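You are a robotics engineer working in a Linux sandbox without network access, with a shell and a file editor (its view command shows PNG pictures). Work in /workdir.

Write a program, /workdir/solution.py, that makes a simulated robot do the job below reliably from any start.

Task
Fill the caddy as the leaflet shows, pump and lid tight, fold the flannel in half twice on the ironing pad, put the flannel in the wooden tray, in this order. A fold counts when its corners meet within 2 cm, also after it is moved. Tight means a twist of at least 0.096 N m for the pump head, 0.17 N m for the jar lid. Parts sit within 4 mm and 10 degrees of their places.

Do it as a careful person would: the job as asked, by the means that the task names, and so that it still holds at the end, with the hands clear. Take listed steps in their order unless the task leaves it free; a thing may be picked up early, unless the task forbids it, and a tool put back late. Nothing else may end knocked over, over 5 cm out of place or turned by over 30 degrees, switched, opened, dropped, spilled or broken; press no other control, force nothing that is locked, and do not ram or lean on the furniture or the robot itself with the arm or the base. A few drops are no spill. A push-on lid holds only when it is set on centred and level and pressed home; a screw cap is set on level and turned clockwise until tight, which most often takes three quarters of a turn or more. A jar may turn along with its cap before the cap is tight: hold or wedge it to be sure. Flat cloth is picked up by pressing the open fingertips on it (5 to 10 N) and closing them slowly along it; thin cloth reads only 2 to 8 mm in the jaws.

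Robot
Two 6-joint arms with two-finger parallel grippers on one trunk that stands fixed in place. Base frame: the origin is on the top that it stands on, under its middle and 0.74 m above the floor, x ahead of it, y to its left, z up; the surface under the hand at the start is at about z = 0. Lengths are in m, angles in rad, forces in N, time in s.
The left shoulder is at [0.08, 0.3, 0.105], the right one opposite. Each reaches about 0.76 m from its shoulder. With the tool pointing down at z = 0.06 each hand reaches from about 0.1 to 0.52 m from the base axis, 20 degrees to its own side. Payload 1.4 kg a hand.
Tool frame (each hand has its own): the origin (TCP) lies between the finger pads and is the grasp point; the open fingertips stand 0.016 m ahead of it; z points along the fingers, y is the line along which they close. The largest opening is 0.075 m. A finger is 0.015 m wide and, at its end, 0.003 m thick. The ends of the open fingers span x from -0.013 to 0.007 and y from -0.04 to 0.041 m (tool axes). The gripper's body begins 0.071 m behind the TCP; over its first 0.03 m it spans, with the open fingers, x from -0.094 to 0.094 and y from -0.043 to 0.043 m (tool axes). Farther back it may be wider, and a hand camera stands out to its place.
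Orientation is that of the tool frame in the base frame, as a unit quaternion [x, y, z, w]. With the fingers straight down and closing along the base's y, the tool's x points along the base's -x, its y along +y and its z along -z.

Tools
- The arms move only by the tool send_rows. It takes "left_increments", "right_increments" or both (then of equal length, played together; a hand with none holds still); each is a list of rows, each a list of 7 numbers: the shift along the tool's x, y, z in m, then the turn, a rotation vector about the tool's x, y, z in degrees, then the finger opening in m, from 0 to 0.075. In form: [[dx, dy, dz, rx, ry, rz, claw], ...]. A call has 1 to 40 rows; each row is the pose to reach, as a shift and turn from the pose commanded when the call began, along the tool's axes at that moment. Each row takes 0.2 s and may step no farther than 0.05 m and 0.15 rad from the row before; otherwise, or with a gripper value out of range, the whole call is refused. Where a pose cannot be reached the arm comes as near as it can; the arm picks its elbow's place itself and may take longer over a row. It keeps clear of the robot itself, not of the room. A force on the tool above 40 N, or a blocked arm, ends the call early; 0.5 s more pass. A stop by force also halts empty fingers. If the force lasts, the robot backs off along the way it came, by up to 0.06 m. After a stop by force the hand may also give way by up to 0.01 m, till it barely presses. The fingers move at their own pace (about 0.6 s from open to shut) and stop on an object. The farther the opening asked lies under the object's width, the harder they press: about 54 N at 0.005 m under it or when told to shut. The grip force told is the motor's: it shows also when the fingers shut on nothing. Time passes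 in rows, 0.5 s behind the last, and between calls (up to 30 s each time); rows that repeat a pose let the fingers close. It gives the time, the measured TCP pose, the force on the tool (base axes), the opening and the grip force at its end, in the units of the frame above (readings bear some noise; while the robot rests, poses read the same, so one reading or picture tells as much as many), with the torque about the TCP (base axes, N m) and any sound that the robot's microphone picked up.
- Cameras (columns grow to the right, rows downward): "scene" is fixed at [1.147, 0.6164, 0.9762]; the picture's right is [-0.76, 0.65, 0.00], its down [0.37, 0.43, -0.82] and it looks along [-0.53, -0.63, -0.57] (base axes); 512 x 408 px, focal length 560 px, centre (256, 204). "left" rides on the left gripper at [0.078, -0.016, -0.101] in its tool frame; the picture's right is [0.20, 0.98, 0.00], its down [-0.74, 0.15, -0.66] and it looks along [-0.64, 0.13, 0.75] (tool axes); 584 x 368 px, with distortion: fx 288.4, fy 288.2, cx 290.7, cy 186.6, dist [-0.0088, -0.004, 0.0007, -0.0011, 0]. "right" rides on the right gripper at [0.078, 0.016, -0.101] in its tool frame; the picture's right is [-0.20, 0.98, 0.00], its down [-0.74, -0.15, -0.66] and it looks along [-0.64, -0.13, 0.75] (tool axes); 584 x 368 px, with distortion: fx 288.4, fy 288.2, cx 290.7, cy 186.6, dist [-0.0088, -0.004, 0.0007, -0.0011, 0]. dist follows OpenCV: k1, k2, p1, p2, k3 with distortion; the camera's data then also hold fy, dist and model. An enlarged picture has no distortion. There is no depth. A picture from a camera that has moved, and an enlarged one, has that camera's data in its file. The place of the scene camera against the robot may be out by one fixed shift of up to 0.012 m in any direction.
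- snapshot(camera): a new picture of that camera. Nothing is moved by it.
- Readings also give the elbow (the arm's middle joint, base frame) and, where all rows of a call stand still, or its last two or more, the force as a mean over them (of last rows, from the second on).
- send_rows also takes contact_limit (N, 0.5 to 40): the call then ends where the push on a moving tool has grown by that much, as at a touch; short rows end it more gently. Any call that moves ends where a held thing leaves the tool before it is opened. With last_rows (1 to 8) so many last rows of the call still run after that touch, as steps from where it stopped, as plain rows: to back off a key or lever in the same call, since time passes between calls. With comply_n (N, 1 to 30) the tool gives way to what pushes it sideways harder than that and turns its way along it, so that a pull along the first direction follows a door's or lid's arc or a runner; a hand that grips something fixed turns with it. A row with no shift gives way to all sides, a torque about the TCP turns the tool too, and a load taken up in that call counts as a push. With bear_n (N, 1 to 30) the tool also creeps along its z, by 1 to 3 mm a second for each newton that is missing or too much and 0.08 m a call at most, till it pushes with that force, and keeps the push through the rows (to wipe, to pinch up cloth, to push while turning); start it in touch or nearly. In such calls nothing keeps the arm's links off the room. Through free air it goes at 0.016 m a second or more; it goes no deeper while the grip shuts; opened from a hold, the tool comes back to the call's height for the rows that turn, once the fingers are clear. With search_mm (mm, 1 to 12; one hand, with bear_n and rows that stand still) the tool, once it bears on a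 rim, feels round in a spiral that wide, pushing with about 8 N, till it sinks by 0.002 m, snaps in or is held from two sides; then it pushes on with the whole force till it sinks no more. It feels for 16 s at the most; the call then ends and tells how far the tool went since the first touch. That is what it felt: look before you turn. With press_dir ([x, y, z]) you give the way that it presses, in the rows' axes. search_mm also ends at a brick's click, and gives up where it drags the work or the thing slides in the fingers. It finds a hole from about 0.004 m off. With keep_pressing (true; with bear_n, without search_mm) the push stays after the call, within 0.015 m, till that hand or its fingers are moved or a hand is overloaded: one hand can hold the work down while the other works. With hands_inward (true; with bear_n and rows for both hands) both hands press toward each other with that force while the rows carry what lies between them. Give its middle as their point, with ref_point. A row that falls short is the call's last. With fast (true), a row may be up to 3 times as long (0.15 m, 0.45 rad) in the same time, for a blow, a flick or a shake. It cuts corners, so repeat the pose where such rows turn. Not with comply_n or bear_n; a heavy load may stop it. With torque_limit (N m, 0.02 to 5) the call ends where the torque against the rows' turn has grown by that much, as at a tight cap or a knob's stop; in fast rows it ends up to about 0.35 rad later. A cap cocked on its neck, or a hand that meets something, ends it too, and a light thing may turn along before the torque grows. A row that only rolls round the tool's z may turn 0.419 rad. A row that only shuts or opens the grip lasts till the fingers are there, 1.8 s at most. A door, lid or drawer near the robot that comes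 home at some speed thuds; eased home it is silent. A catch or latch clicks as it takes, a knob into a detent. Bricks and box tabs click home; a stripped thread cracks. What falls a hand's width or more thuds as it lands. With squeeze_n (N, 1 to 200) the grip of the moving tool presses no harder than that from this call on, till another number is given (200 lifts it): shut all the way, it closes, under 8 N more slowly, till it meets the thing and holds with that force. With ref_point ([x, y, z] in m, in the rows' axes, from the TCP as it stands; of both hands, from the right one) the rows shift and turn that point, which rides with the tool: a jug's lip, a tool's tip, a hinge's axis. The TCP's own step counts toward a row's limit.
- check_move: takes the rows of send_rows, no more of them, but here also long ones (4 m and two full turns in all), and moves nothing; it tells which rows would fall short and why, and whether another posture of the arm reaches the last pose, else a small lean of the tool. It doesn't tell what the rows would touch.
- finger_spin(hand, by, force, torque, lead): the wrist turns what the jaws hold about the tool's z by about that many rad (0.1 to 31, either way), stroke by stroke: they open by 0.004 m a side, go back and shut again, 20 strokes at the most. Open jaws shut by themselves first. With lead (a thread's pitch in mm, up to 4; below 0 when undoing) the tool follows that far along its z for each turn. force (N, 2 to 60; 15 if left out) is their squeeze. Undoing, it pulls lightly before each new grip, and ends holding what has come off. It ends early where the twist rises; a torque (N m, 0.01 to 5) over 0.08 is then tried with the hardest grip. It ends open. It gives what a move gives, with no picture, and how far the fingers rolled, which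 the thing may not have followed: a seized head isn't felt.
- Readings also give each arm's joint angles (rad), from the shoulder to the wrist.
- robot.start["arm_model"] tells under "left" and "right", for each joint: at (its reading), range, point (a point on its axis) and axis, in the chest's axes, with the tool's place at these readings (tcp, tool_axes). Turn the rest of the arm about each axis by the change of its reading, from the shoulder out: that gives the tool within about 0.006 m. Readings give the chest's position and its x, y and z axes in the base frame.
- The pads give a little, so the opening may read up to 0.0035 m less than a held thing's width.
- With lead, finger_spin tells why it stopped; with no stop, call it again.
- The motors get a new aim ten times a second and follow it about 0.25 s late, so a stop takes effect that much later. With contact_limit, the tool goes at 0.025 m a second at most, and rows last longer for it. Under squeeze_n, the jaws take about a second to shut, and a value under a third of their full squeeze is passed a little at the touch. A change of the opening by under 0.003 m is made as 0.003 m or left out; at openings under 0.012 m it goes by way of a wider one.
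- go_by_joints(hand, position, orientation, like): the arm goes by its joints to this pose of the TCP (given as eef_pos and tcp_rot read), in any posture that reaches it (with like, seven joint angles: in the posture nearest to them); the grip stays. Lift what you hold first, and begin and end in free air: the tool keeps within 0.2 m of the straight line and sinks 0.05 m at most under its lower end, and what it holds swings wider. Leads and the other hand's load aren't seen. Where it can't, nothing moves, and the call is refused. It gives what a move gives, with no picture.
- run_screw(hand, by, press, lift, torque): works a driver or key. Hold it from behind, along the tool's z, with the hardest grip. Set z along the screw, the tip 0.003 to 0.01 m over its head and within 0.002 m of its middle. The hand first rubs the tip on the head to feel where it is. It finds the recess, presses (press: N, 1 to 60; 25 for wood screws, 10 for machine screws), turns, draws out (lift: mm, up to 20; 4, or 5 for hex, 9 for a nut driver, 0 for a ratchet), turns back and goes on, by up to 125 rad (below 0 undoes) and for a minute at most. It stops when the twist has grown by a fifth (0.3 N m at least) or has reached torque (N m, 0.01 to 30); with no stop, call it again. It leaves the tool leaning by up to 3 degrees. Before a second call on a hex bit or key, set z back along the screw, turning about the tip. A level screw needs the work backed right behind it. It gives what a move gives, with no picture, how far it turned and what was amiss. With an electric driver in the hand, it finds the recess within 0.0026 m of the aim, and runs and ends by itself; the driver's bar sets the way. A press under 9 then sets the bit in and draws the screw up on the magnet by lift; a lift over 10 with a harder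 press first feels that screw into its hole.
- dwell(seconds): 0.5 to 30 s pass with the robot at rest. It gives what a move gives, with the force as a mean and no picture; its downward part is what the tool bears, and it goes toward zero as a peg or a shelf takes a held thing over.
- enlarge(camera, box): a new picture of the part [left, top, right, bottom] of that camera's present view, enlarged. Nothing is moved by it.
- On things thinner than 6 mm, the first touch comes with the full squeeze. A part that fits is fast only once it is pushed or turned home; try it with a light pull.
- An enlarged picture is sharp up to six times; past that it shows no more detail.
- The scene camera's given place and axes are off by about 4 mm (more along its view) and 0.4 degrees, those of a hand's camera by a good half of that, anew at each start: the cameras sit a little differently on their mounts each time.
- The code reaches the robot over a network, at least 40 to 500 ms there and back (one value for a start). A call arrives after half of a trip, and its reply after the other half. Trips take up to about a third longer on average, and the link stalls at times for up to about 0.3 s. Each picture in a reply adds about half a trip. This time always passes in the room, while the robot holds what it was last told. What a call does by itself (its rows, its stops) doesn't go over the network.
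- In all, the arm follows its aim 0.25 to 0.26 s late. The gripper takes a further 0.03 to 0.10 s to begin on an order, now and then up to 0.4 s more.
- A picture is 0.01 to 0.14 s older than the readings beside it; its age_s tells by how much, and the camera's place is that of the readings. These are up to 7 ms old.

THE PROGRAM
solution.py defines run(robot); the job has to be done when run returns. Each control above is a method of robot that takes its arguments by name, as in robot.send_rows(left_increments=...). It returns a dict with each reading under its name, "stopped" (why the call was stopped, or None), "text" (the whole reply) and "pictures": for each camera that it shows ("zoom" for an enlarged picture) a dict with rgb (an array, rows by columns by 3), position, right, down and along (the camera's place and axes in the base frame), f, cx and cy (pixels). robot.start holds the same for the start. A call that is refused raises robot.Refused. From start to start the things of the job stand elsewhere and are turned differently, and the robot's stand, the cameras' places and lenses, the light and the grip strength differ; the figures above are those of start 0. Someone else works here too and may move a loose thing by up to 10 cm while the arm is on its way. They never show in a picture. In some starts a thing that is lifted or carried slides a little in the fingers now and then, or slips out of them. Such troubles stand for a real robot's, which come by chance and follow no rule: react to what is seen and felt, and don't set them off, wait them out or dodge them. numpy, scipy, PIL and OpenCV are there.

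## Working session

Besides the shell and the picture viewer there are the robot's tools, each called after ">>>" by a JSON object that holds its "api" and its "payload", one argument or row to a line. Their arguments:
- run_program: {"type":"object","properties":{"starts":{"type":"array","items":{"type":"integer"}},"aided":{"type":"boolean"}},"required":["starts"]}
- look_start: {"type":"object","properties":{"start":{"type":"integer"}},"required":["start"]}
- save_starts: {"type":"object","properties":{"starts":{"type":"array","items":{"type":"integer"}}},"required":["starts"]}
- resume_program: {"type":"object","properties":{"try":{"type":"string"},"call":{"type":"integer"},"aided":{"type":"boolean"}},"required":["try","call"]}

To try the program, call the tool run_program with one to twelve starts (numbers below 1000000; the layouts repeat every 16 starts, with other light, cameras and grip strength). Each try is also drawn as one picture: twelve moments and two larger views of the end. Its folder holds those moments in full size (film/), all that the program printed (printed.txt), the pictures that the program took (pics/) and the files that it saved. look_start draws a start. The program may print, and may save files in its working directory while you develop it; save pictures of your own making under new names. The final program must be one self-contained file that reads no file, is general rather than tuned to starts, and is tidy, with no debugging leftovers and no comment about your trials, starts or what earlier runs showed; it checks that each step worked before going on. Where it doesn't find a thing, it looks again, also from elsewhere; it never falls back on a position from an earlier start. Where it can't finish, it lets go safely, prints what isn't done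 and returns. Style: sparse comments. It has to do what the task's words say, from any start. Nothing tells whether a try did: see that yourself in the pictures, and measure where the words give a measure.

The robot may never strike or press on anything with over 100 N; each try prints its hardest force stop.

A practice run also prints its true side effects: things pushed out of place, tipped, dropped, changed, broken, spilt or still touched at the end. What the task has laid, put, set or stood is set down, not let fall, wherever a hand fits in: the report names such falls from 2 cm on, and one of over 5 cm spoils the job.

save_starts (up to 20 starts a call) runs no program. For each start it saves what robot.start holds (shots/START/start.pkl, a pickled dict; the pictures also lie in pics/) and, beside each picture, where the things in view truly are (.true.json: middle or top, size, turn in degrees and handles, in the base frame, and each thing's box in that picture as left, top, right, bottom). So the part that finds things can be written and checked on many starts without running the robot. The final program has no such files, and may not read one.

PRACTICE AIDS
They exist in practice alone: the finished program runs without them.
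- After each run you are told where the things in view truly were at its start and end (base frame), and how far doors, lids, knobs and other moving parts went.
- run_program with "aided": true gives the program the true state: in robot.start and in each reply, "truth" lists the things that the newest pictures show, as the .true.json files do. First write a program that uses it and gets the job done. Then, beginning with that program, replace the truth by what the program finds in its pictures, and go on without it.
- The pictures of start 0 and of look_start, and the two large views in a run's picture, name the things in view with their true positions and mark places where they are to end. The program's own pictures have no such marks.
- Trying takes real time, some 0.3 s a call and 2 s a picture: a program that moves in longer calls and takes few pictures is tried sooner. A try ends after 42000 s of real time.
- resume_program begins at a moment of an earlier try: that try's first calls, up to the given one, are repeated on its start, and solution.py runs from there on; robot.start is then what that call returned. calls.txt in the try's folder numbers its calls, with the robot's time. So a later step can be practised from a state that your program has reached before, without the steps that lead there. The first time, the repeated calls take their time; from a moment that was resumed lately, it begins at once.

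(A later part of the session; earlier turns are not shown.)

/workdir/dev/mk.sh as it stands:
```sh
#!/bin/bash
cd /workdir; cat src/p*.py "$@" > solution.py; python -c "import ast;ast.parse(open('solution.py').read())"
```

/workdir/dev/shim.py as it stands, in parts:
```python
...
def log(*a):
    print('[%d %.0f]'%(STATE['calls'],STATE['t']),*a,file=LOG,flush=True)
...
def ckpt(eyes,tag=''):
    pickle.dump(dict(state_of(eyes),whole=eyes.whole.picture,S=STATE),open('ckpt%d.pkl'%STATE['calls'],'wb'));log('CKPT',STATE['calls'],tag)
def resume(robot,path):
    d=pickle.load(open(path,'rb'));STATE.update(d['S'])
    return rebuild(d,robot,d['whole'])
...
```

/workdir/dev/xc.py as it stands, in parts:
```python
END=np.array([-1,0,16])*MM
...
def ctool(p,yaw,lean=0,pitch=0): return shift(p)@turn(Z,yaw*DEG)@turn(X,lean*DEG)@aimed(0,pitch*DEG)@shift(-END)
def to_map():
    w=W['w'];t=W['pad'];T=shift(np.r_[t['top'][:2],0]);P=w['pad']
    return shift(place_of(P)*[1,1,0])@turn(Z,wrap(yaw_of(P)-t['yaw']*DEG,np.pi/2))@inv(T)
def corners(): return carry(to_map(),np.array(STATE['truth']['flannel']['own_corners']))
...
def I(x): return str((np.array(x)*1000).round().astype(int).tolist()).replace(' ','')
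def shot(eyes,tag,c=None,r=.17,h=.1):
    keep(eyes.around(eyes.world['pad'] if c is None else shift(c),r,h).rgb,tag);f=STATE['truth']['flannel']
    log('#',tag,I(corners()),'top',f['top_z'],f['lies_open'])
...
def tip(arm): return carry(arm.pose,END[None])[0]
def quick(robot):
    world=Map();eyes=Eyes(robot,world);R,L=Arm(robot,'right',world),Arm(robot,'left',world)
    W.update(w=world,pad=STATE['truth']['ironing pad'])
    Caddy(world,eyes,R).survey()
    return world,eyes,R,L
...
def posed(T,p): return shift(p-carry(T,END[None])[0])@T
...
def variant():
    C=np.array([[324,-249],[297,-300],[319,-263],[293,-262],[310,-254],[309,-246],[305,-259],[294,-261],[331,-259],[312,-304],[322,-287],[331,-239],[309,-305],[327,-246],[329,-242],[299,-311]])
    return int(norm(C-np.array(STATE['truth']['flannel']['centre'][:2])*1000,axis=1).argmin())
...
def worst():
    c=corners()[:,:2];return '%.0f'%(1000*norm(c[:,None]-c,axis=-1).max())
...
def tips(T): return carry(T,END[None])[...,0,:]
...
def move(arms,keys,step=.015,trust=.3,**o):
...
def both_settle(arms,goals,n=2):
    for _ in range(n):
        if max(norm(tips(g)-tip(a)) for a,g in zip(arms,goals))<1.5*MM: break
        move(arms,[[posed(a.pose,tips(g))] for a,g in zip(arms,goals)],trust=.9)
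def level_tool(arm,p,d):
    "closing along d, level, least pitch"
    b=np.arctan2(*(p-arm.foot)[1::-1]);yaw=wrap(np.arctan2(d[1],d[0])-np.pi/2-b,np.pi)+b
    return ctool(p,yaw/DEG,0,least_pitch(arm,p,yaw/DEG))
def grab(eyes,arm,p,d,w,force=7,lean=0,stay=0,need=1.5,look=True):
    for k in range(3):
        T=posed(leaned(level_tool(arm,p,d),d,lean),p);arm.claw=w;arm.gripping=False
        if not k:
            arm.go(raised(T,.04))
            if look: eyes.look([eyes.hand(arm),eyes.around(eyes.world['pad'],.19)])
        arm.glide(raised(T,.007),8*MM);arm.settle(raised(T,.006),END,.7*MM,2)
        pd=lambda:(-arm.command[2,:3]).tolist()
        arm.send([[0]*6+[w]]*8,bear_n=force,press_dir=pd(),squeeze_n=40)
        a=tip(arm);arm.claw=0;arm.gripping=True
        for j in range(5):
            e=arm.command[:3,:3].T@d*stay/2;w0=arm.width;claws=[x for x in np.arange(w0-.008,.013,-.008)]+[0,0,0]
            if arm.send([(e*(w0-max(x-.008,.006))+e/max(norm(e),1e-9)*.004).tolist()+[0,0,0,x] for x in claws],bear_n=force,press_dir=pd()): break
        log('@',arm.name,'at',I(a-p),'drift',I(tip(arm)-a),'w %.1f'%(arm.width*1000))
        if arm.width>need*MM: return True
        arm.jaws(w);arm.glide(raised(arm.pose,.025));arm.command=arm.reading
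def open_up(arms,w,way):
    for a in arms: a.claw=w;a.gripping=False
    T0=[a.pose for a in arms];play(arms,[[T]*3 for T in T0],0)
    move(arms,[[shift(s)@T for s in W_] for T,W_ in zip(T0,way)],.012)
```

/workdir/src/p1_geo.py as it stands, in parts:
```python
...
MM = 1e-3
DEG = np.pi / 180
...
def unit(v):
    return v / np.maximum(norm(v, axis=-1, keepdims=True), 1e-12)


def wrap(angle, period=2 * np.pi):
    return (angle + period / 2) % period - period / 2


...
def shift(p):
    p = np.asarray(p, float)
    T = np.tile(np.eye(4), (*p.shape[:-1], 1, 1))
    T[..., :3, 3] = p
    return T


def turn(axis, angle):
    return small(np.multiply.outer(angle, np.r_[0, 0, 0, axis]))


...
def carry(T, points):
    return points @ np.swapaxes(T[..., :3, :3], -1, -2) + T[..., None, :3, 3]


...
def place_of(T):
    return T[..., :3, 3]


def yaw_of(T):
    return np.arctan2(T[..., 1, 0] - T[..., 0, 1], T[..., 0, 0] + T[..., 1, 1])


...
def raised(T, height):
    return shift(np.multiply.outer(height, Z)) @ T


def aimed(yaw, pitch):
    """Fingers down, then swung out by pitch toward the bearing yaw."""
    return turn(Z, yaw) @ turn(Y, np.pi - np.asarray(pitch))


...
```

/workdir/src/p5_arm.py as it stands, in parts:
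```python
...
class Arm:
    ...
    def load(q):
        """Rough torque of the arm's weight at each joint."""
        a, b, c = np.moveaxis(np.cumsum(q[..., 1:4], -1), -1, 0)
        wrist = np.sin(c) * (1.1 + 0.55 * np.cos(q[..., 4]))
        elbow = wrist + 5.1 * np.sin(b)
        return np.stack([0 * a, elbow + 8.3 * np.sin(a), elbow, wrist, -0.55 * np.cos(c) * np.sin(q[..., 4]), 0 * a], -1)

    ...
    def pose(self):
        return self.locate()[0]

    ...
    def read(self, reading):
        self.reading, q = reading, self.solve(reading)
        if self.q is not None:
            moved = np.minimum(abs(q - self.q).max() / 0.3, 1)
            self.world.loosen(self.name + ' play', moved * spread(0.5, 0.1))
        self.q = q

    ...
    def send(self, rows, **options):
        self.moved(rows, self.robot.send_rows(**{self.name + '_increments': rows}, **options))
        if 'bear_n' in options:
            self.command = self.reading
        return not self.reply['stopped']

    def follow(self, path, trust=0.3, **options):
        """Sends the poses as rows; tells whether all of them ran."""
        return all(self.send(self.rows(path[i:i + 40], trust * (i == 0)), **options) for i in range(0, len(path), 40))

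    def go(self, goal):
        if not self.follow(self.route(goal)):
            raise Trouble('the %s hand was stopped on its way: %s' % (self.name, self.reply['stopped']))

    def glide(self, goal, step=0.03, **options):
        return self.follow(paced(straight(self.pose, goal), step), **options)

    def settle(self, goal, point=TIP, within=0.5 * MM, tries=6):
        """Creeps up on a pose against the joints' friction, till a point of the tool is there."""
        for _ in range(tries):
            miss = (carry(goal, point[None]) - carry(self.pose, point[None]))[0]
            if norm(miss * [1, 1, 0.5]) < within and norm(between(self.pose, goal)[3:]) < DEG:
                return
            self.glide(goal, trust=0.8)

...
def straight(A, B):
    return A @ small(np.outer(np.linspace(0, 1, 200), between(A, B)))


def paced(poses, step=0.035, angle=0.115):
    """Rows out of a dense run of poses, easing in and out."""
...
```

View /workdir/dev/v.png

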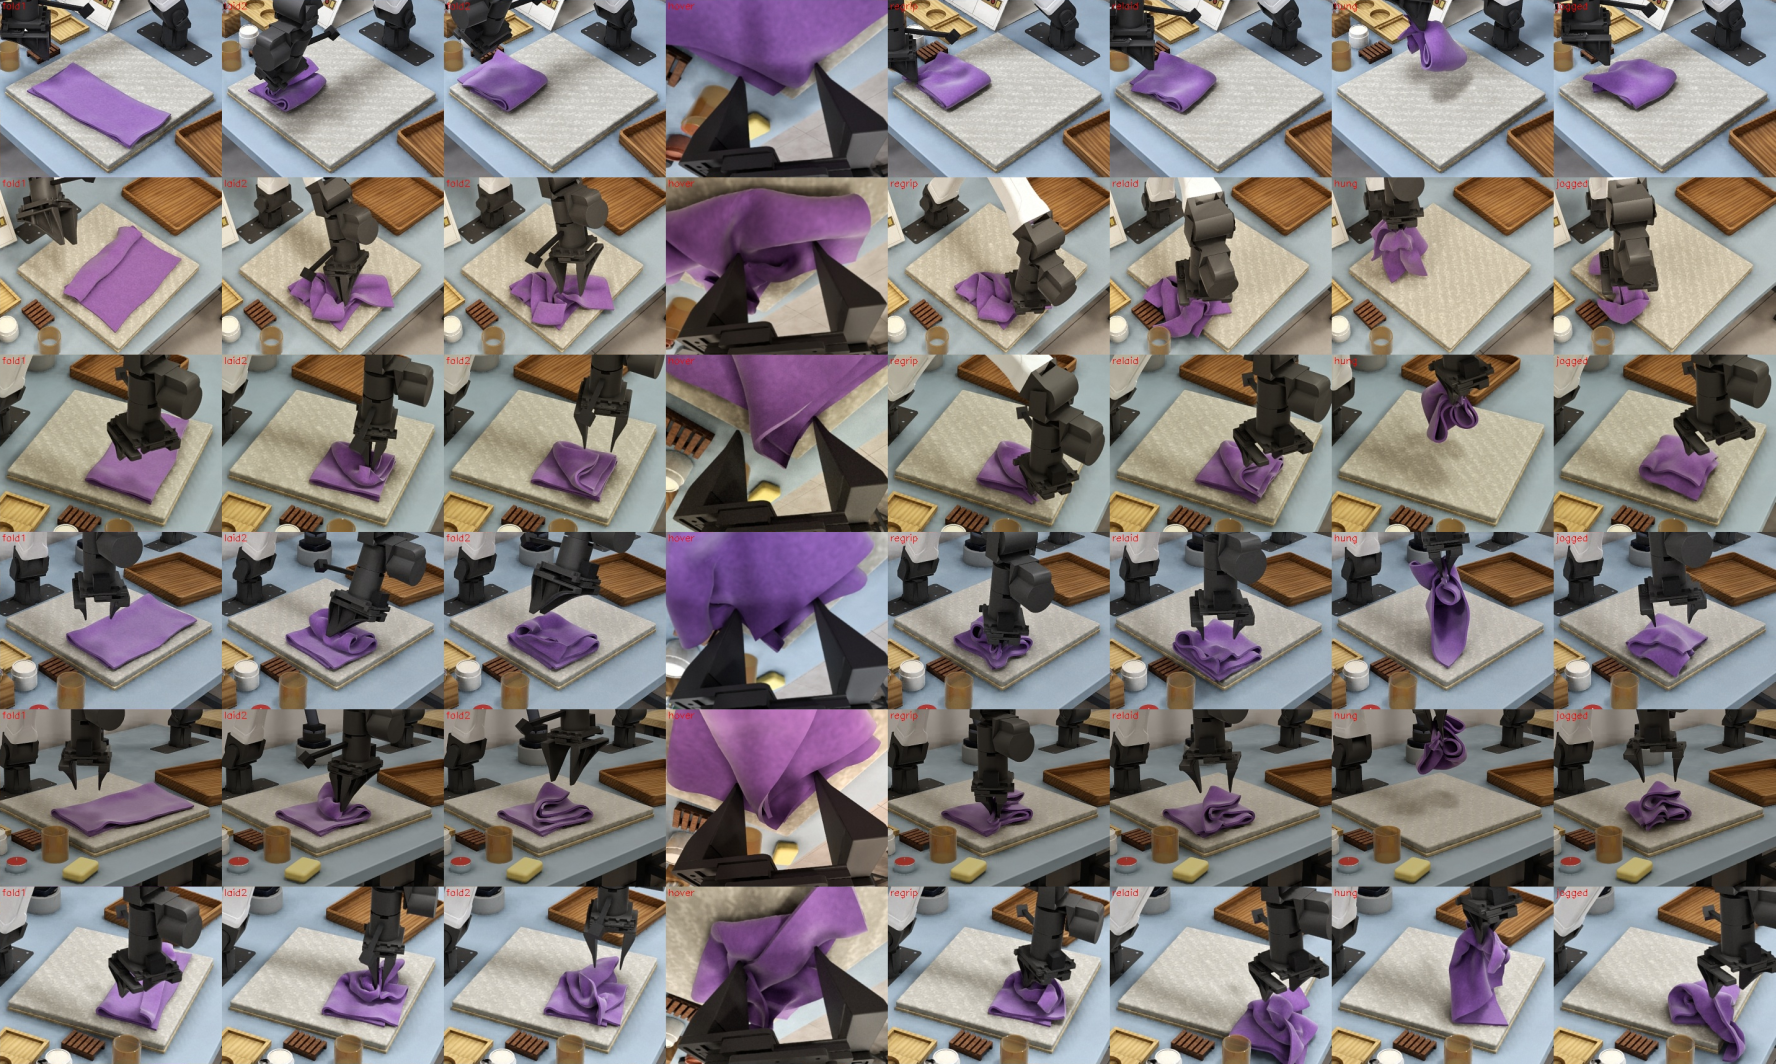

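```bash
cd /workdir; for s in 0 6 10 4; do echo $s $(grep CKPT runs/020_start$s/log.txt | awk '{print $4}'); done; grep -B1 -A3 "@ held" runs/020_start1/log.txt | head -8 | cut -c1-420; grep -A4 "@ held" runs/020_start9/log.txt | head -5| cut -c1-420
cat > dev/xr.py <<'EOF'
def rel1(u,v):
    c=corners();return I([[(c[i]-c[j])@u,(c[i]-c[j])@v,(c[i]-c[j])[2]] for i,j in((3,0),(2,1))])
def rel2(u,v):
    c=corners();return I([[(c[i]-c[0])@u,(c[i]-c[0])@v,(c[i]-c[0])[2]] for i in (3,2,1)])
def back(robot,path):
    world,eyes,R,L=resume(robot,'/workdir/runs/'+path);W.update(w=world,pad=STATE['truth']['ironing pad']);return world,eyes,R,L
def drag(eyes,R,u,v,p,by,force=None,z=None,w=0,tag='',hand=False):
    c=corners();p=p*[1,1,0]+(z or .041)*Z
    T=level_tool(R,p,v);R.claw=w;R.gripping=False;R.go(raised(T,.035));R.glide(raised(T,.004 if z else .006),8*MM)
    pd=lambda:(-R.command[2,:3]).tolist()
    if force:
        R.send([[0]*6+[w]]*8,bear_n=force,press_dir=pd());a=tip(R);e=R.command[:3,:3].T@(by+.016*unit(by))
        R.send([(e*min(t/8,1)).tolist()+[0]*3+[w] for t in range(1,10)],bear_n=force,press_dir=pd());b=tip(R)
        R.send([[0]*6+[w]],bear_n=force,press_dir=pd()) if 0 else None
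        R.command=R.command@shift(e-R.command[:3,:3].T@(b-a));R.glide(raised(R.pose,.04),.012,trust=0) if 0 else None
        R.command=R.command@shift(0*Z);R.follow(paced(straight(R.pose,raised(R.pose,.04)),.012),0)
    else:
        R.settle(T,END,.6*MM,2);a=tip(R);R.glide(shift(by)@T,5*MM);b=tip(R);R.glide(raised(R.pose,.04),.012,trust=0)
    R.command=R.reading;shot(eyes,'drag '+tag);k=corners();B=np.array([u,v])
    log('@ DRAG',tag,'f',force,'z',I([a[2],b[2]]),'tip',I(B@(b-a)),'moved 0,3,2,1',I([B@(k[i]-c[i]) for i in (0,3,2,1)]),'now',rel2(u,v),worst())
EOF
cat > dev/x7.py <<'EOF'
def experiment(robot):
    world,eyes,R,L=back(robot,'020_start6/ckpt%d.pkl'%CK);u=unit(np.array([1,.03,0]));v=np.cross(Z,u);shot(eyes,'start');log('@',rel2(u,v))
    at=lambda a,b:corners()[1]-a*u+b*v
    drag(eyes,R,u,v,at(.04,.04),.02*v,z=.041,tag='+v')
    drag(eyes,R,u,v,at(.04,.05),-.02*v,z=.041,tag='-v')
    drag(eyes,R,u,v,at(.04,.04),.02*v,z=.038,tag='+v')
    drag(eyes,R,u,v,at(.04,.05),-.02*v,z=.038,tag='-v')
    drag(eyes,R,u,v,at(.04,.04),.02*v,force=3,tag='+v')
    drag(eyes,R,u,v,at(.04,.05),-.02*v,force=3,tag='-v')
    drag(eyes,R,u,v,at(.06,.10),.02*v,z=.046,tag='bulge+v')
    drag(eyes,R,u,v,at(.06,.12),-.02*v,z=.046,tag='bulge-v')
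    drag(eyes,R,u,v,at(.04,.04),-.015*u,z=.039,tag='-u')
    drag(eyes,R,u,v,at(.04,.04),.015*u,z=.039,tag='+u')
    drag(eyes,R,u,v,at(.06,-.02),.03*v,z=.029,tag='push+v')
    drag(eyes,R,u,v,at(.07,.175),-.04*v,z=.03,tag='pushfold-v')
EOF
CK=$(grep CKPT runs/020_start6/log.txt | awk '{print $4}' | sed -n 3p); echo "CK=$CK" | tee dev/ck.py; dev/mk.sh dev/devutil.py dev/shim.py dev/xc.py dev/xr.py dev/ck.py dev/x7.py
```

```text
0 7 33 50 66 83
6 7 33 50 66 83
10 7 32 49 61 77
4 7 33 50 66 83
[23 46] # pinched [[434,-425,26],[393,-146,27],[129,-201,32],[164,-444,24]] top 0.041 0.9
[23 46] @ held [26,29] 29
[24 47]    send_rows 2 {} l p[ 151.6 -208.    45.8] F[-2.5  6.3 -0.1] M[-0.04 -0.02 -0.01] w3.6 g53 r p[ 181.1 -453.2   55.4] F[-1.  -0.7 -1.3] M[-0.06 -0.02  0.1 ] w3.5 g53  
[25 51]    send_rows 30 {} l p[ 249.1 -206.9  124.1] F[ 3.4 -8.4  2.8] M[ 0.1  -0.03 -0.16] w3.6 g53 r p[ 244.5 -411.2  152.7] F[-2.4 -0.9  0.8] M[-0.43  0.41  0.42] w3.5 g53  right hand out of reach, approached as far as the arm can: row 17 (row 17: joint 6 at its end (1 is at the shoulder); short by 0.005 m and 0.052 rad)
[26 52]    send_rows 11 {} l p[ 250.7 -206.2  121.9] F[-3.4  9.2 -4. ] M[-0.01 -0.14 -0.07] w3.6 g53 r p[ 244.2 -410.6  151.4] F[-2.9 -0.4  1.3] M[-0.4   0.46  0.38] w3.5 g53  right hand out of reach, approached as far as the arm can: row 1 (row 1: joint 6 at its end (1 is at the shoulder); short by 0.003 m and 0.035 rad)
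[23 44] @ held [16,28] 20
[24 45]    send_rows 2 {} l p[ 165.8 -201.1   50.7] F[-2.3  9.7 -1.8] M[-0.08  0.03  0.02] w3.9 g34 r p[ 204.9 -430.7   46.3] F[-2.  -1.  -1.1] M[-0.01 -0.02  0.01] w2.7 g36  
[25 49]    send_rows 32 {} l p[ 243.6 -198.5  122.5] F[-2.9  5.1 -2.8] M[ 0.01 -0.09 -0.09] w3.9 g35 r p[ 268.1 -417.   114.5] F[-1.8 -1.1 -1.8] M[-0.07 -0.03  0.1 ] w2.4 g33  right hand out of reach, approached as far as the arm can: row 16 (row 16: joint 6 at its end (1 is at the shoulder); short by 0.005 m and 0.035 rad)
[26 49]    send_rows 11 {} l p[ 255.9 -197.   122.6] F[-2.1  3.8 -1.7] M[ 0.01 -0.06 -0.01] w3.9 g34 r p[ 268.5 -418.5  113.2] F[-0.6  1.3  0.6] M[ 0.03  0.04 -0.01] w2.4 g33  right hand out of reach, approached as far as the arm can: row 1 (row 1: joint 6 at its end (1 is at the shoulder); short by 0.014 m and 0.0 rad)
[27 50]    send_rows 11 {} l p[ 266.2 -196.9  113.9] F[-4.8  9.8 -4.6] M[-0.01 -0.09 -0.11] w3.9 g35 r p[ 271.2 -419.   113.3] F[-0.9  0.7  0.2] M[-0.04  0.03  0.02] w2.4 g33  right hand out of reach, approached as far as the arm can: row 1 (row 1: joint 6 at its end (1 is at the shoulder); short by 0.014 m and 0.0 rad)
CK=50
```

>>> {"api": "resume_program", "payload": {
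  "try": "020_start6",
  "call": 50,
  "aided": true
}}

```text
start 6: the program ran to its end; ended at 94 s after 1 calls; force stops 0; side effects: none; picture: runs/021_start6/film.png
truly, at the start (base frame, m): dispenser bottle middle [0.325, -0.703, 0.049], turned 98.0 degrees; hand cream jar middle [0.335, -0.545, 0.021], turned 90.0 degrees; tealight holder middle [0.416, -0.648, 0.017], turned 94.0 degrees; red tealight middle [0.46, -0.57, 0.008], turned 87.0 degrees; amber glass shade middle [0.431, -0.503, 0.028], turned 94.0 degrees; soap dish middle [0.505, -0.705, 0.008], turned -176.0 degrees; slatted soap rest middle [0.351, -0.48, 0.008], turned 89.0 degrees; honey soap middle [0.505, -0.487, 0.011], turned -163.0 degrees; pump head middle [0.327, -0.621, 0.051], turned 89.0 degrees; jar lid middle [0.415, -0.758, 0.007], turned 102.0 degrees; flannel middle [0.305, -0.259, 0.025], its own corners [[0.457, -0.4, 0.026], [0.447, -0.119, 0.027], [0.163, -0.124, 0.025], [0.173, -0.405, 0.025]], 100% lying open; ironing pad top [0.307, -0.261, 0.022], turned 90.0 degrees; wooden tray top [0.304, 0.09, 0.005], turned 118.0 degrees; bamboo caddy middle [0.23, -0.615, 0.009], turned 90.0 degrees; pump block middle [0.321, -0.621, 0.027], turned 89.0 degrees; caddy leaflet middle [0.065, -0.688, 0.133], turned 89.0 degrees
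truly, at the end (base frame, m): dispenser bottle middle [0.325, -0.703, 0.049], turned 98.0 degrees; hand cream jar middle [0.335, -0.545, 0.021], turned 90.0 degrees; tealight holder middle [0.416, -0.648, 0.017], turned 94.0 degrees; red tealight middle [0.46, -0.57, 0.008], turned 87.0 degrees; amber glass shade middle [0.431, -0.503, 0.028], turned 94.0 degrees; soap dish middle [0.505, -0.705, 0.008], turned -176.0 degrees; slatted soap rest middle [0.351, -0.48, 0.008], turned 89.0 degrees; honey soap middle [0.505, -0.487, 0.011], turned -163.0 degrees; pump head middle [0.327, -0.621, 0.051], turned 89.0 degrees; jar lid middle [0.415, -0.758, 0.007], turned 102.0 degrees; flannel middle [0.367, -0.352, 0.034], its own corners [[0.435, -0.407, 0.026], [0.431, -0.419, 0.038], [0.42, -0.435, 0.027], [0.432, -0.409, 0.032]], 29% lying open; wooden tray top [0.304, 0.09, 0.005], turned 118.0 degrees; ironing pad middle [0.307, -0.261, 0.011], turned 90.0 degrees; wooden tray middle [0.304, 0.09, 0.015], turned 118.0 degrees; pump block middle [0.321, -0.621, 0.027], turned 89.0 degrees; bamboo caddy middle [0.23, -0.615, 0.009], turned 90.0 degrees
                                                                                                    ~~~~^^^^^^^^^^^^^^
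  File "solution.py", line 1478, in shot
    log('#',tag,I(corners()),'top',f['top_z'],f['lies_open'])
                  ~~~~~~~^^
  File "solution.py", line 1471, in corners
    def corners(): return carry(to_map(),np.array(STATE['truth']['flannel']['own_corners']))
                                ~~~~~~^^
  File "solution.py", line 1469, in to_map
    w=W['w'];t=W['pad'];T=shift(np.r_[t['top'][:2],0]);P=w['pad']
                                      ~^^^^^^^
KeyError: 'top'
```

```bash
cd /workdir; d=$(ls -d runs/* | tail -1); echo $d; grep -E "@|Trace|Error" $d/log.txt | cut -c1-200; cp $d/shots.jpg dev/s.jpg
```

```text
runs/021_start6
[51 94] Traceback (most recent call last):
    world,eyes,R,L=back(robot,'020_start6/ckpt%d.pkl'%CK);u=unit(np.array([1,.03,0]));v=np.cross(Z,u);shot(eyes,'start');log('@',rel2(u,v))
KeyError: 'top'
```

```bash
cd /workdir; sed -i "s/np.r_\[t\['top'\]\[:2\],0\]/np.r_[t.get('top',t.get('centre'))[:2],0]/" dev/xc.py; python - <<'EOF'
import pickle,sys
sys.path.insert(0,'/workdir/dev')
d=pickle.load(open('/workdir/runs/020_start6/ckpt50.pkl','rb'));print(d['S']['truth']['ironing pad']);print(d['S']['truth']['flannel'])
EOF
dev/mk.sh dev/devutil.py dev/shim.py dev/xc.py dev/xr.py dev/ck.py dev/x7.py
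```

```text
{'name': 'ironing pad', 'centre': [0.307, -0.261, 0.011], 'size': [0.33, 0.33, 0.022], 'yaw': 90.0, 'tilt': 0, 'foot_top_z': [0.0, 0.022]}
{'name': 'flannel', 'centre': [0.367, -0.352, 0.034], 'corners': [[0.437, -0.284, 0.043], [0.3, -0.286, 0.026], [0.3, -0.43, 0.033], [0.42, -0.435, 0.027]], 'top_z': 0.052, 'own_corners': [[0.435, -0.407, 0.026], [0.431, -0.419, 0.038], [0.42, -0.435, 0.027], [0.432, -0.409, 0.032]], 'lies_open': 0.29}
```

>>> {"api": "resume_program", "payload": {
  "try": "020_start6",
  "call": 50,
  "aided": true
}}

```text
start 6: the program ran to its end; ended at 196 s after 81 calls; force stops 0; side effects: none; picture: runs/022_start6/film.png
truly, at the start (base frame, m): dispenser bottle middle [0.325, -0.703, 0.049], turned 98.0 degrees; hand cream jar middle [0.335, -0.545, 0.021], turned 90.0 degrees; tealight holder middle [0.416, -0.648, 0.017], turned 94.0 degrees; red tealight middle [0.46, -0.57, 0.008], turned 87.0 degrees; amber glass shade middle [0.431, -0.503, 0.028], turned 94.0 degrees; soap dish middle [0.505, -0.705, 0.008], turned -176.0 degrees; slatted soap rest middle [0.351, -0.48, 0.008], turned 89.0 degrees; honey soap middle [0.505, -0.487, 0.011], turned -163.0 degrees; pump head middle [0.327, -0.621, 0.051], turned 89.0 degrees; jar lid middle [0.415, -0.758, 0.007], turned 102.0 degrees; flannel middle [0.305, -0.259, 0.025], its own corners [[0.457, -0.4, 0.026], [0.447, -0.119, 0.027], [0.163, -0.124, 0.025], [0.173, -0.405, 0.025]], 100% lying open; ironing pad top [0.307, -0.261, 0.022], turned 90.0 degrees; wooden tray top [0.304, 0.09, 0.005], turned 118.0 degrees; bamboo caddy middle [0.23, -0.615, 0.009], turned 90.0 degrees; pump block middle [0.321, -0.621, 0.027], turned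 89.0 degrees; caddy leaflet middle [0.065, -0.688, 0.133], turned 89.0 degrees
truly, at the end (base frame, m): dispenser bottle middle [0.325, -0.703, 0.049], turned 98.0 degrees; hand cream jar middle [0.335, -0.545, 0.021], turned 90.0 degrees; tealight holder middle [0.416, -0.648, 0.017], turned 94.0 degrees; red tealight middle [0.46, -0.57, 0.008], turned 87.0 degrees; amber glass shade middle [0.431, -0.503, 0.028], turned 94.0 degrees; soap dish middle [0.505, -0.705, 0.008], turned -176.0 degrees; slatted soap rest middle [0.351, -0.48, 0.008], turned 89.0 degrees; honey soap middle [0.505, -0.487, 0.011], turned -163.0 degrees; pump head middle [0.327, -0.621, 0.051], turned 89.0 degrees; jar lid middle [0.415, -0.758, 0.007], turned 102.0 degrees; flannel middle [0.367, -0.352, 0.034], its own corners [[0.435, -0.407, 0.025], [0.438, -0.418, 0.035], [0.42, -0.437, 0.029], [0.433, -0.408, 0.031]], 29% lying open; ironing pad top [0.307, -0.261, 0.022], turned 90.0 degrees; wooden tray top [0.304, 0.09, 0.005], turned 118.0 degrees; ironing pad middle [0.307, -0.261, 0.011], turned 90.0 degrees; wooden tray middle [0.304, 0.09, 0.015], turned 118.0 degrees; pump block middle [0.321, -0.621, 0.027], turned 89.0 degrees
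```

```bash
cd /workdir; d=$(ls -d runs/* | tail -1); echo $d; grep -E "@|Trace|Error" $d/log.txt | cut -c1-200; cp $d/shots.jpg dev/s.jpg
```

```text
runs/022_start6
[51 94] @ [[-3,-2,6],[-16,-27,1],[-4,-12,12]]
[58 102] @ DRAG +v f None z [41,40] tip [1,15] moved 0,3,2,1 [[-1,1],[0,0],[0,2],[1,1]] now [[-2,-3,7],[-15,-27,4],[-2,-12,13]] 30
[65 111] @ DRAG -v f None z [40,40] tip [-1,-18] moved 0,3,2,1 [[0,-5],[-1,-4],[-2,-5],[0,-6]] now [[-3,-2,6],[-17,-26,-1],[-2,-13,10]] 31
[72 119] @ DRAG +v f None z [38,38] tip [1,14] moved 0,3,2,1 [[1,10],[2,10],[4,8],[3,10]] now [[-2,-2,7],[-14,-29,5],[0,-13,11]] 32
[79 127] @ DRAG -v f None z [39,37] tip [-1,-13] moved 0,3,2,1 [[0,-9],[0,-9],[-3,-9],[0,-10]] now [[-2,-2,6],[-17,-28,-1],[0,-14,9]] 33
[85 136] @ DRAG +v f 3 z [36,34] tip [1,18] moved 0,3,2,1 [[1,12],[1,12],[4,11],[3,14]] now [[-2,-2,7],[-14,-30,6],[2,-12,11]] 33
[91 145] @ DRAG -v f 3 z [35,33] tip [0,-13] moved 0,3,2,1 [[1,-8],[0,-8],[-1,-7],[0,-7]] now [[-3,-2,6],[-16,-28,1],[1,-11,9]] 33
[98 154] @ DRAG bulge+v f None z [45,46] tip [0,21] moved 0,3,2,1 [[0,0],[0,0],[0,0],[0,0]] now [[-3,-2,6],[-16,-28,1],[1,-11,9]] 33
[104 161] @ DRAG bulge-v f None z [46,46] tip [0,-21] moved 0,3,2,1 [[0,0],[0,0],[0,0],[0,0]] now [[-3,-2,6],[-16,-28,1],[1,-11,9]] 33
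[110 169] @ DRAG -u f None z [40,39] tip [-6,-1] moved 0,3,2,1 [[-4,-1],[-3,-1],[-3,-1],[-5,-1]] now [[-2,-2,7],[-15,-29,1],[0,-11,10]] 32
[117 177] @ DRAG +u f None z [39,37] tip [3,2] moved 0,3,2,1 [[2,0],[2,1],[2,0],[3,-1]] now [[-2,-1,6],[-15,-29,1],[1,-12,10]] 32
[124 186] @ DRAG push+v f None z [29,28] tip [1,27] moved 0,3,2,1 [[0,0],[0,0],[-1,-1],[2,1]] now [[-2,-1,6],[-16,-29,4],[3,-11,10]] 34
[131 196] @ DRAG pushfold-v f None z [29,29] tip [0,-39] moved 0,3,2,1 [[0,0],[0,0],[0,0],[0,0]] now [[-2,-1,6],[-16,-29,4],[3,-11,10]] 34
```

```bash
cd /workdir; python - <<'EOF'
s=open('dev/xc.py').read()
s=s.replace('''def level_tool(arm,p,d):
    "closing along d, level, least pitch"
    b=np.arctan2(*(p-arm.foot)[1::-1]);''','''def level_tool(arm,p,d,b=None):
    "closing along d, level, least pitch"
    b=np.arctan2(*(p-arm.foot)[1::-1]) if b is None else b*DEG;''')
s=s.replace("need=1.5,look=True):","need=1.5,look=True,b=None):").replace("T=posed(leaned(level_tool(arm,p,d),d,lean),p);arm.claw=w","T=posed(leaned(level_tool(arm,p,d,b),d,lean),p);arm.claw=w")
open('dev/xc.py','w').write(s)
EOF
cat >> dev/xr.py <<'EOF'
def axes():
    c=corners();u=unit(np.cross(c[1]-c[0],Z));return u,np.cross(Z,u)
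def fold1(eyes,R,L,depth=.026,high=.018,rot=-90,du=0,dv=0):
    c=corners();c[:,2]=.025
    u=unit(c[0]-c[3]+c[1]-c[2]);v=np.cross(Z,u);A=(R,L);S=(1,-1)
    for a,s,i in zip(A,S,(3,2)):
        c=corners();c[:,2]=.025;d=unit(u+s*v)
        grab(eyes,a,c[i]+depth*d,unit(u-s*v),2*depth+.014,6,b=45 if s>0 else None)
    shot(eyes,'pinched');c=corners();c[:,2]=.025+high
    u,v=axes()
    h=[.282-(c[j]-tip(a))@u for a,j in zip(A,(0,1))];gap=(.282-(tip(L)-tip(R))@v)/2;log('@ held',I(h),I(gap),I([R.width,L.width]))
    move(A,[[shift(.012*u+.02*Z+s*.003*v)@a.pose] for a,s in zip(A,S)],.012)
    for a in A: a.command=a.reading
    keys=[];goals=[]
    for a,s,j,hh in zip(A,S,(0,1),h):
        q=c[j]-(.5*hh+.042-du)*u+(s*(gap+.007)-.006+dv)*v;p=tip(a);T=a.pose;k=[]
        base=ctool(p,np.degrees(np.arctan2(-T[0,1],T[1,1])))
        for t,z,sl in ((.15,.045,.003),(.35,.085,.006),(.55,.09,.008),(.75,.058,.007),(.92,.018,.003),(1,0,0)):
            e=p+t*(q-p)+s*sl*v;e[2]=max(q[2],.036+z);k.append(posed(turn(Z,s*rot*DEG*min(t/.9,1))@base,e))
        keys.append(k);goals.append(k[-1])
    move(A,keys,.018);both_settle(A,goals)
    log('@ tips',I([tip(a)-tips(g) for a,g in zip(A,goals)]));shot(eyes,'laid1')
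    open_up(A,.045,[[.02*Z+.008*(u-s*v),.06*Z+.008*(u-s*v)] for s in S]);L.go(ctool([.25,.3,.12],0));shot(eyes,'fold1');ckpt(eyes)
    log('@ FOLD1',rel1(u,v))
def relm(u,v):
    "layers from the bottom, against their mean"
    c=corners();m=c.mean(0);return I([[(c[i]-m)@u,(c[i]-m)@v,c[i][2]] for i in (3,0,1,2)])
EOF
cat > dev/x8.py <<'EOF'
def lay(eyes,R,q,d,floor,lean,tag,hang=.15,comb=.05):
    "fold ends at q, corners toward d"
    u=np.cross(d,Z);yaw=wrap(np.arctan2(d[1],d[0])-np.pi/2,np.pi)/DEG;K=[]
    for s,z,a in ((.11+comb,hang+.01,0),(.11,hang-.035,0),(.06,.08,.3),(.025,.045,.7),(0,.018,1)):
        p=q*[1,1,0]+s*d+(floor+z)*Z;K.append(posed(leaned(ctool(p,yaw),d,-a*lean),p))
    p=tip(R);move((R,),[[posed(R.pose,p*[1,1,0]+(.022+hang)*Z),K[0]]],.025);shot(eyes,'hung',tips(K[0])*[1,1,0],.14,.18);log('@ hung',relm(u,d))
    move((R,),[K[1:]],.015);shot(eyes,'laid',q+.06*d,.13,.05);log('@ laid',relm(u,d),'z axis',(R.pose[:3,2]@np.c_[u,d]).round(2))
    open_up((R,),.04,[[.015*Z-.015*d,.07*Z-.04*d]]);shot(eyes,tag,q+.06*d,.13,.05);log('@',tag,relm(u,d),worst());ckpt(eyes)
def experiment(robot):
    world,eyes,R,L=quick(robot);V=variant()
    fold1(eyes,R,L)
    u,v=axes();c=corners();m=c.mean(0)-(.07,.055,.085)[V%3]*u;m[2]=.031
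    grab(eyes,R,m,v,.07,8);shot(eyes,'pinch2');c=corners();log('@ ends',I([(k-tip(R))@v for k in c]))
    move((R,),[[raised(R.pose,.03)]],.012);R.command=R.reading
    q=place_of(world['pad'])+.02*u-.07*v;lean=(0,40)[V//3%2]
    lay(eyes,R,q,v,.022,lean,'FOLD2')
    f=np.array(STATE['truth']['flannel']['corners']);f=carry(to_map(),f);c=corners();far=f[np.argsort(f@v)[:2]].mean(0);far[2]=.036
    log('@ fold at',I((c.mean(0)-far)@v))
    w,inside,ln=((.07,.025,12),(.055,.012,15))[V//6]
    grab(eyes,R,far+inside*v,v,w,8,ln);shot(eyes,'pinch3')
    move((R,),[[raised(R.pose,.03)]],.012);R.command=R.reading
    d=turn(Z,wrap(yaw_of(world['tray'])+15*DEG,np.pi/2)-15*DEG)[:3,1]
    lay(eyes,R,place_of(world['tray'])-.055*d,d,.005,lean,'TRAY',comb=.0)
EOF
python - <<'EOF'
import sys;sys.path.insert(0,'/workdir/dev')
exec(open('/workdir/src/p1_geo.py').read())
def leaned(T,d,a): return turn(np.cross(d,Z),a*DEG)@T
print(leaned(aimed(0,0),Y,30)[:3,2].round(2))
EOF
```

```text
[ 0.    0.5  -0.87]
```

```bash
cd /workdir; ls; ls src dev runs | head -150; wc -l src/*.py dev/*.py; cat dev/mk.sh; cat dev/res.sh
```

```text
dev
pics
runs
shots
solution.py
src
start0
dev:
a.png
all_right.png
all_scene.png
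b.png
base0.py
c.png
cam3.npy
ck.py
devutil.py
e1.py
e2.py
e3.py
e4.py
e5.py
fit_0.pkl
fit_2.pkl
fit_3.pkl
fit_8.pkl
fit_9.pkl
g2.py
grid.py
kin.py
last.sh
lib.py
m1.py
m2.py
m3.py
m4.py
m5.py
m6.py
m7.py
m8.py
meas.py
mk.sh
o1.txt
o2.txt
plot.py
res.sh
s.jpg
sh.py
sheet.py
shim.py
sub.py
t.png
t1.py
t2.py
t3.py
t4.py
t5.py
t6.py
t7.py
t8.py
v.png
v1.png
vis0.py
x1.py
x2.py
x3.py
x4.py
x5.py
x6.py
x7.py
x8.py
xc.py
xr.py

runs:
002_start3
003_start3
004_start3
005_start0
005_start2
005_start8
005_start9
006_start2
007_start16
007_start17
007_start18
007_start20
007_start22
007_start25
007_start26
007_start28
007_start30
007_start31
008_start2
009_start1
009_start3
010_start3
011_start1
012_start1
013_start1
014_start0
014_start1
014_start2
014_start3
015_start0
015_start1
015_start2
015_start3
015_start4
015_start5
016_start0
016_start1
016_start2
016_start3
016_start4
016_start5
017_start0
017_start1
017_start10
017_start11
017_start2
017_start3
017_start4
017_start5
017_start6
017_start7
017_start8
017_start9
018_start0
018_start1
018_start10
018_start11
018_start2
018_start3
018_start4
018_start5
018_start6
018_start7
018_start8
018_start9
019_start0
019_start1
019_start10
019_start11
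019_start2
019_start3
019_start4
019_start5
019_start6
019_start7
019_start8
019_start9
020_start0
020_start1
020_start10
020_start11
020_start2
   107 src/p1_geo.py
   233 src/p2_shapes.py
   114 src/p3_view.py
   224 src/p4_map.py
   257 src/p5_arm.py
   157 src/p6_eyes.py
   252 src/p7_job.py
    71 dev/base0.py
     1 dev/ck.py
    48 dev/devutil.py
     9 dev/e1.py
    30 dev/e2.py
    31 dev/e3.py
    20 dev/e4.py
    19 dev/e5.py
     7 dev/g2.py
     6 dev/grid.py
    26 dev/kin.py
     3 dev/lib.py
    25 dev/m1.py
    10 dev/m2.py
    29 dev/m3.py
    20 dev/m4.py
    21 dev/m5.py
    25 dev/m6.py
    18 dev/m7.py
    36 dev/m8.py
    17 dev/meas.py
    14 dev/plot.py
     9 dev/sh.py
    17 dev/sheet.py
    72 dev/shim.py
     8 dev/sub.py
    28 dev/t1.py
    24 dev/t2.py
    26 dev/t3.py
    18 dev/t4.py
    19 dev/t5.py
    34 dev/t6.py
    14 dev/t7.py
    17 dev/t8.py
   218 dev/vis0.py
    24 dev/x1.py
    31 dev/x2.py
    24 dev/x3.py
    46 dev/x4.py
    50 dev/x5.py
    71 dev/x6.py
    15 dev/x7.py
    23 dev/x8.py
   146 dev/xc.py
    47 dev/xr.py
  2811 total
#!/bin/bash
cd /workdir; cat src/p*.py "$@" > solution.py; python -c "import ast;ast.parse(open('solution.py').read())"
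#!/bin/bash
cd /workdir; date; for d in $(ls -d runs/$1_* | sort -t t -k3 -n); do echo "${d##*start} $(grep -E "@ ($2)|Trace|Error|Trouble" $d/log.txt | sed 's/^[^@]*@//' | tr '\n' ' ')"; done
```

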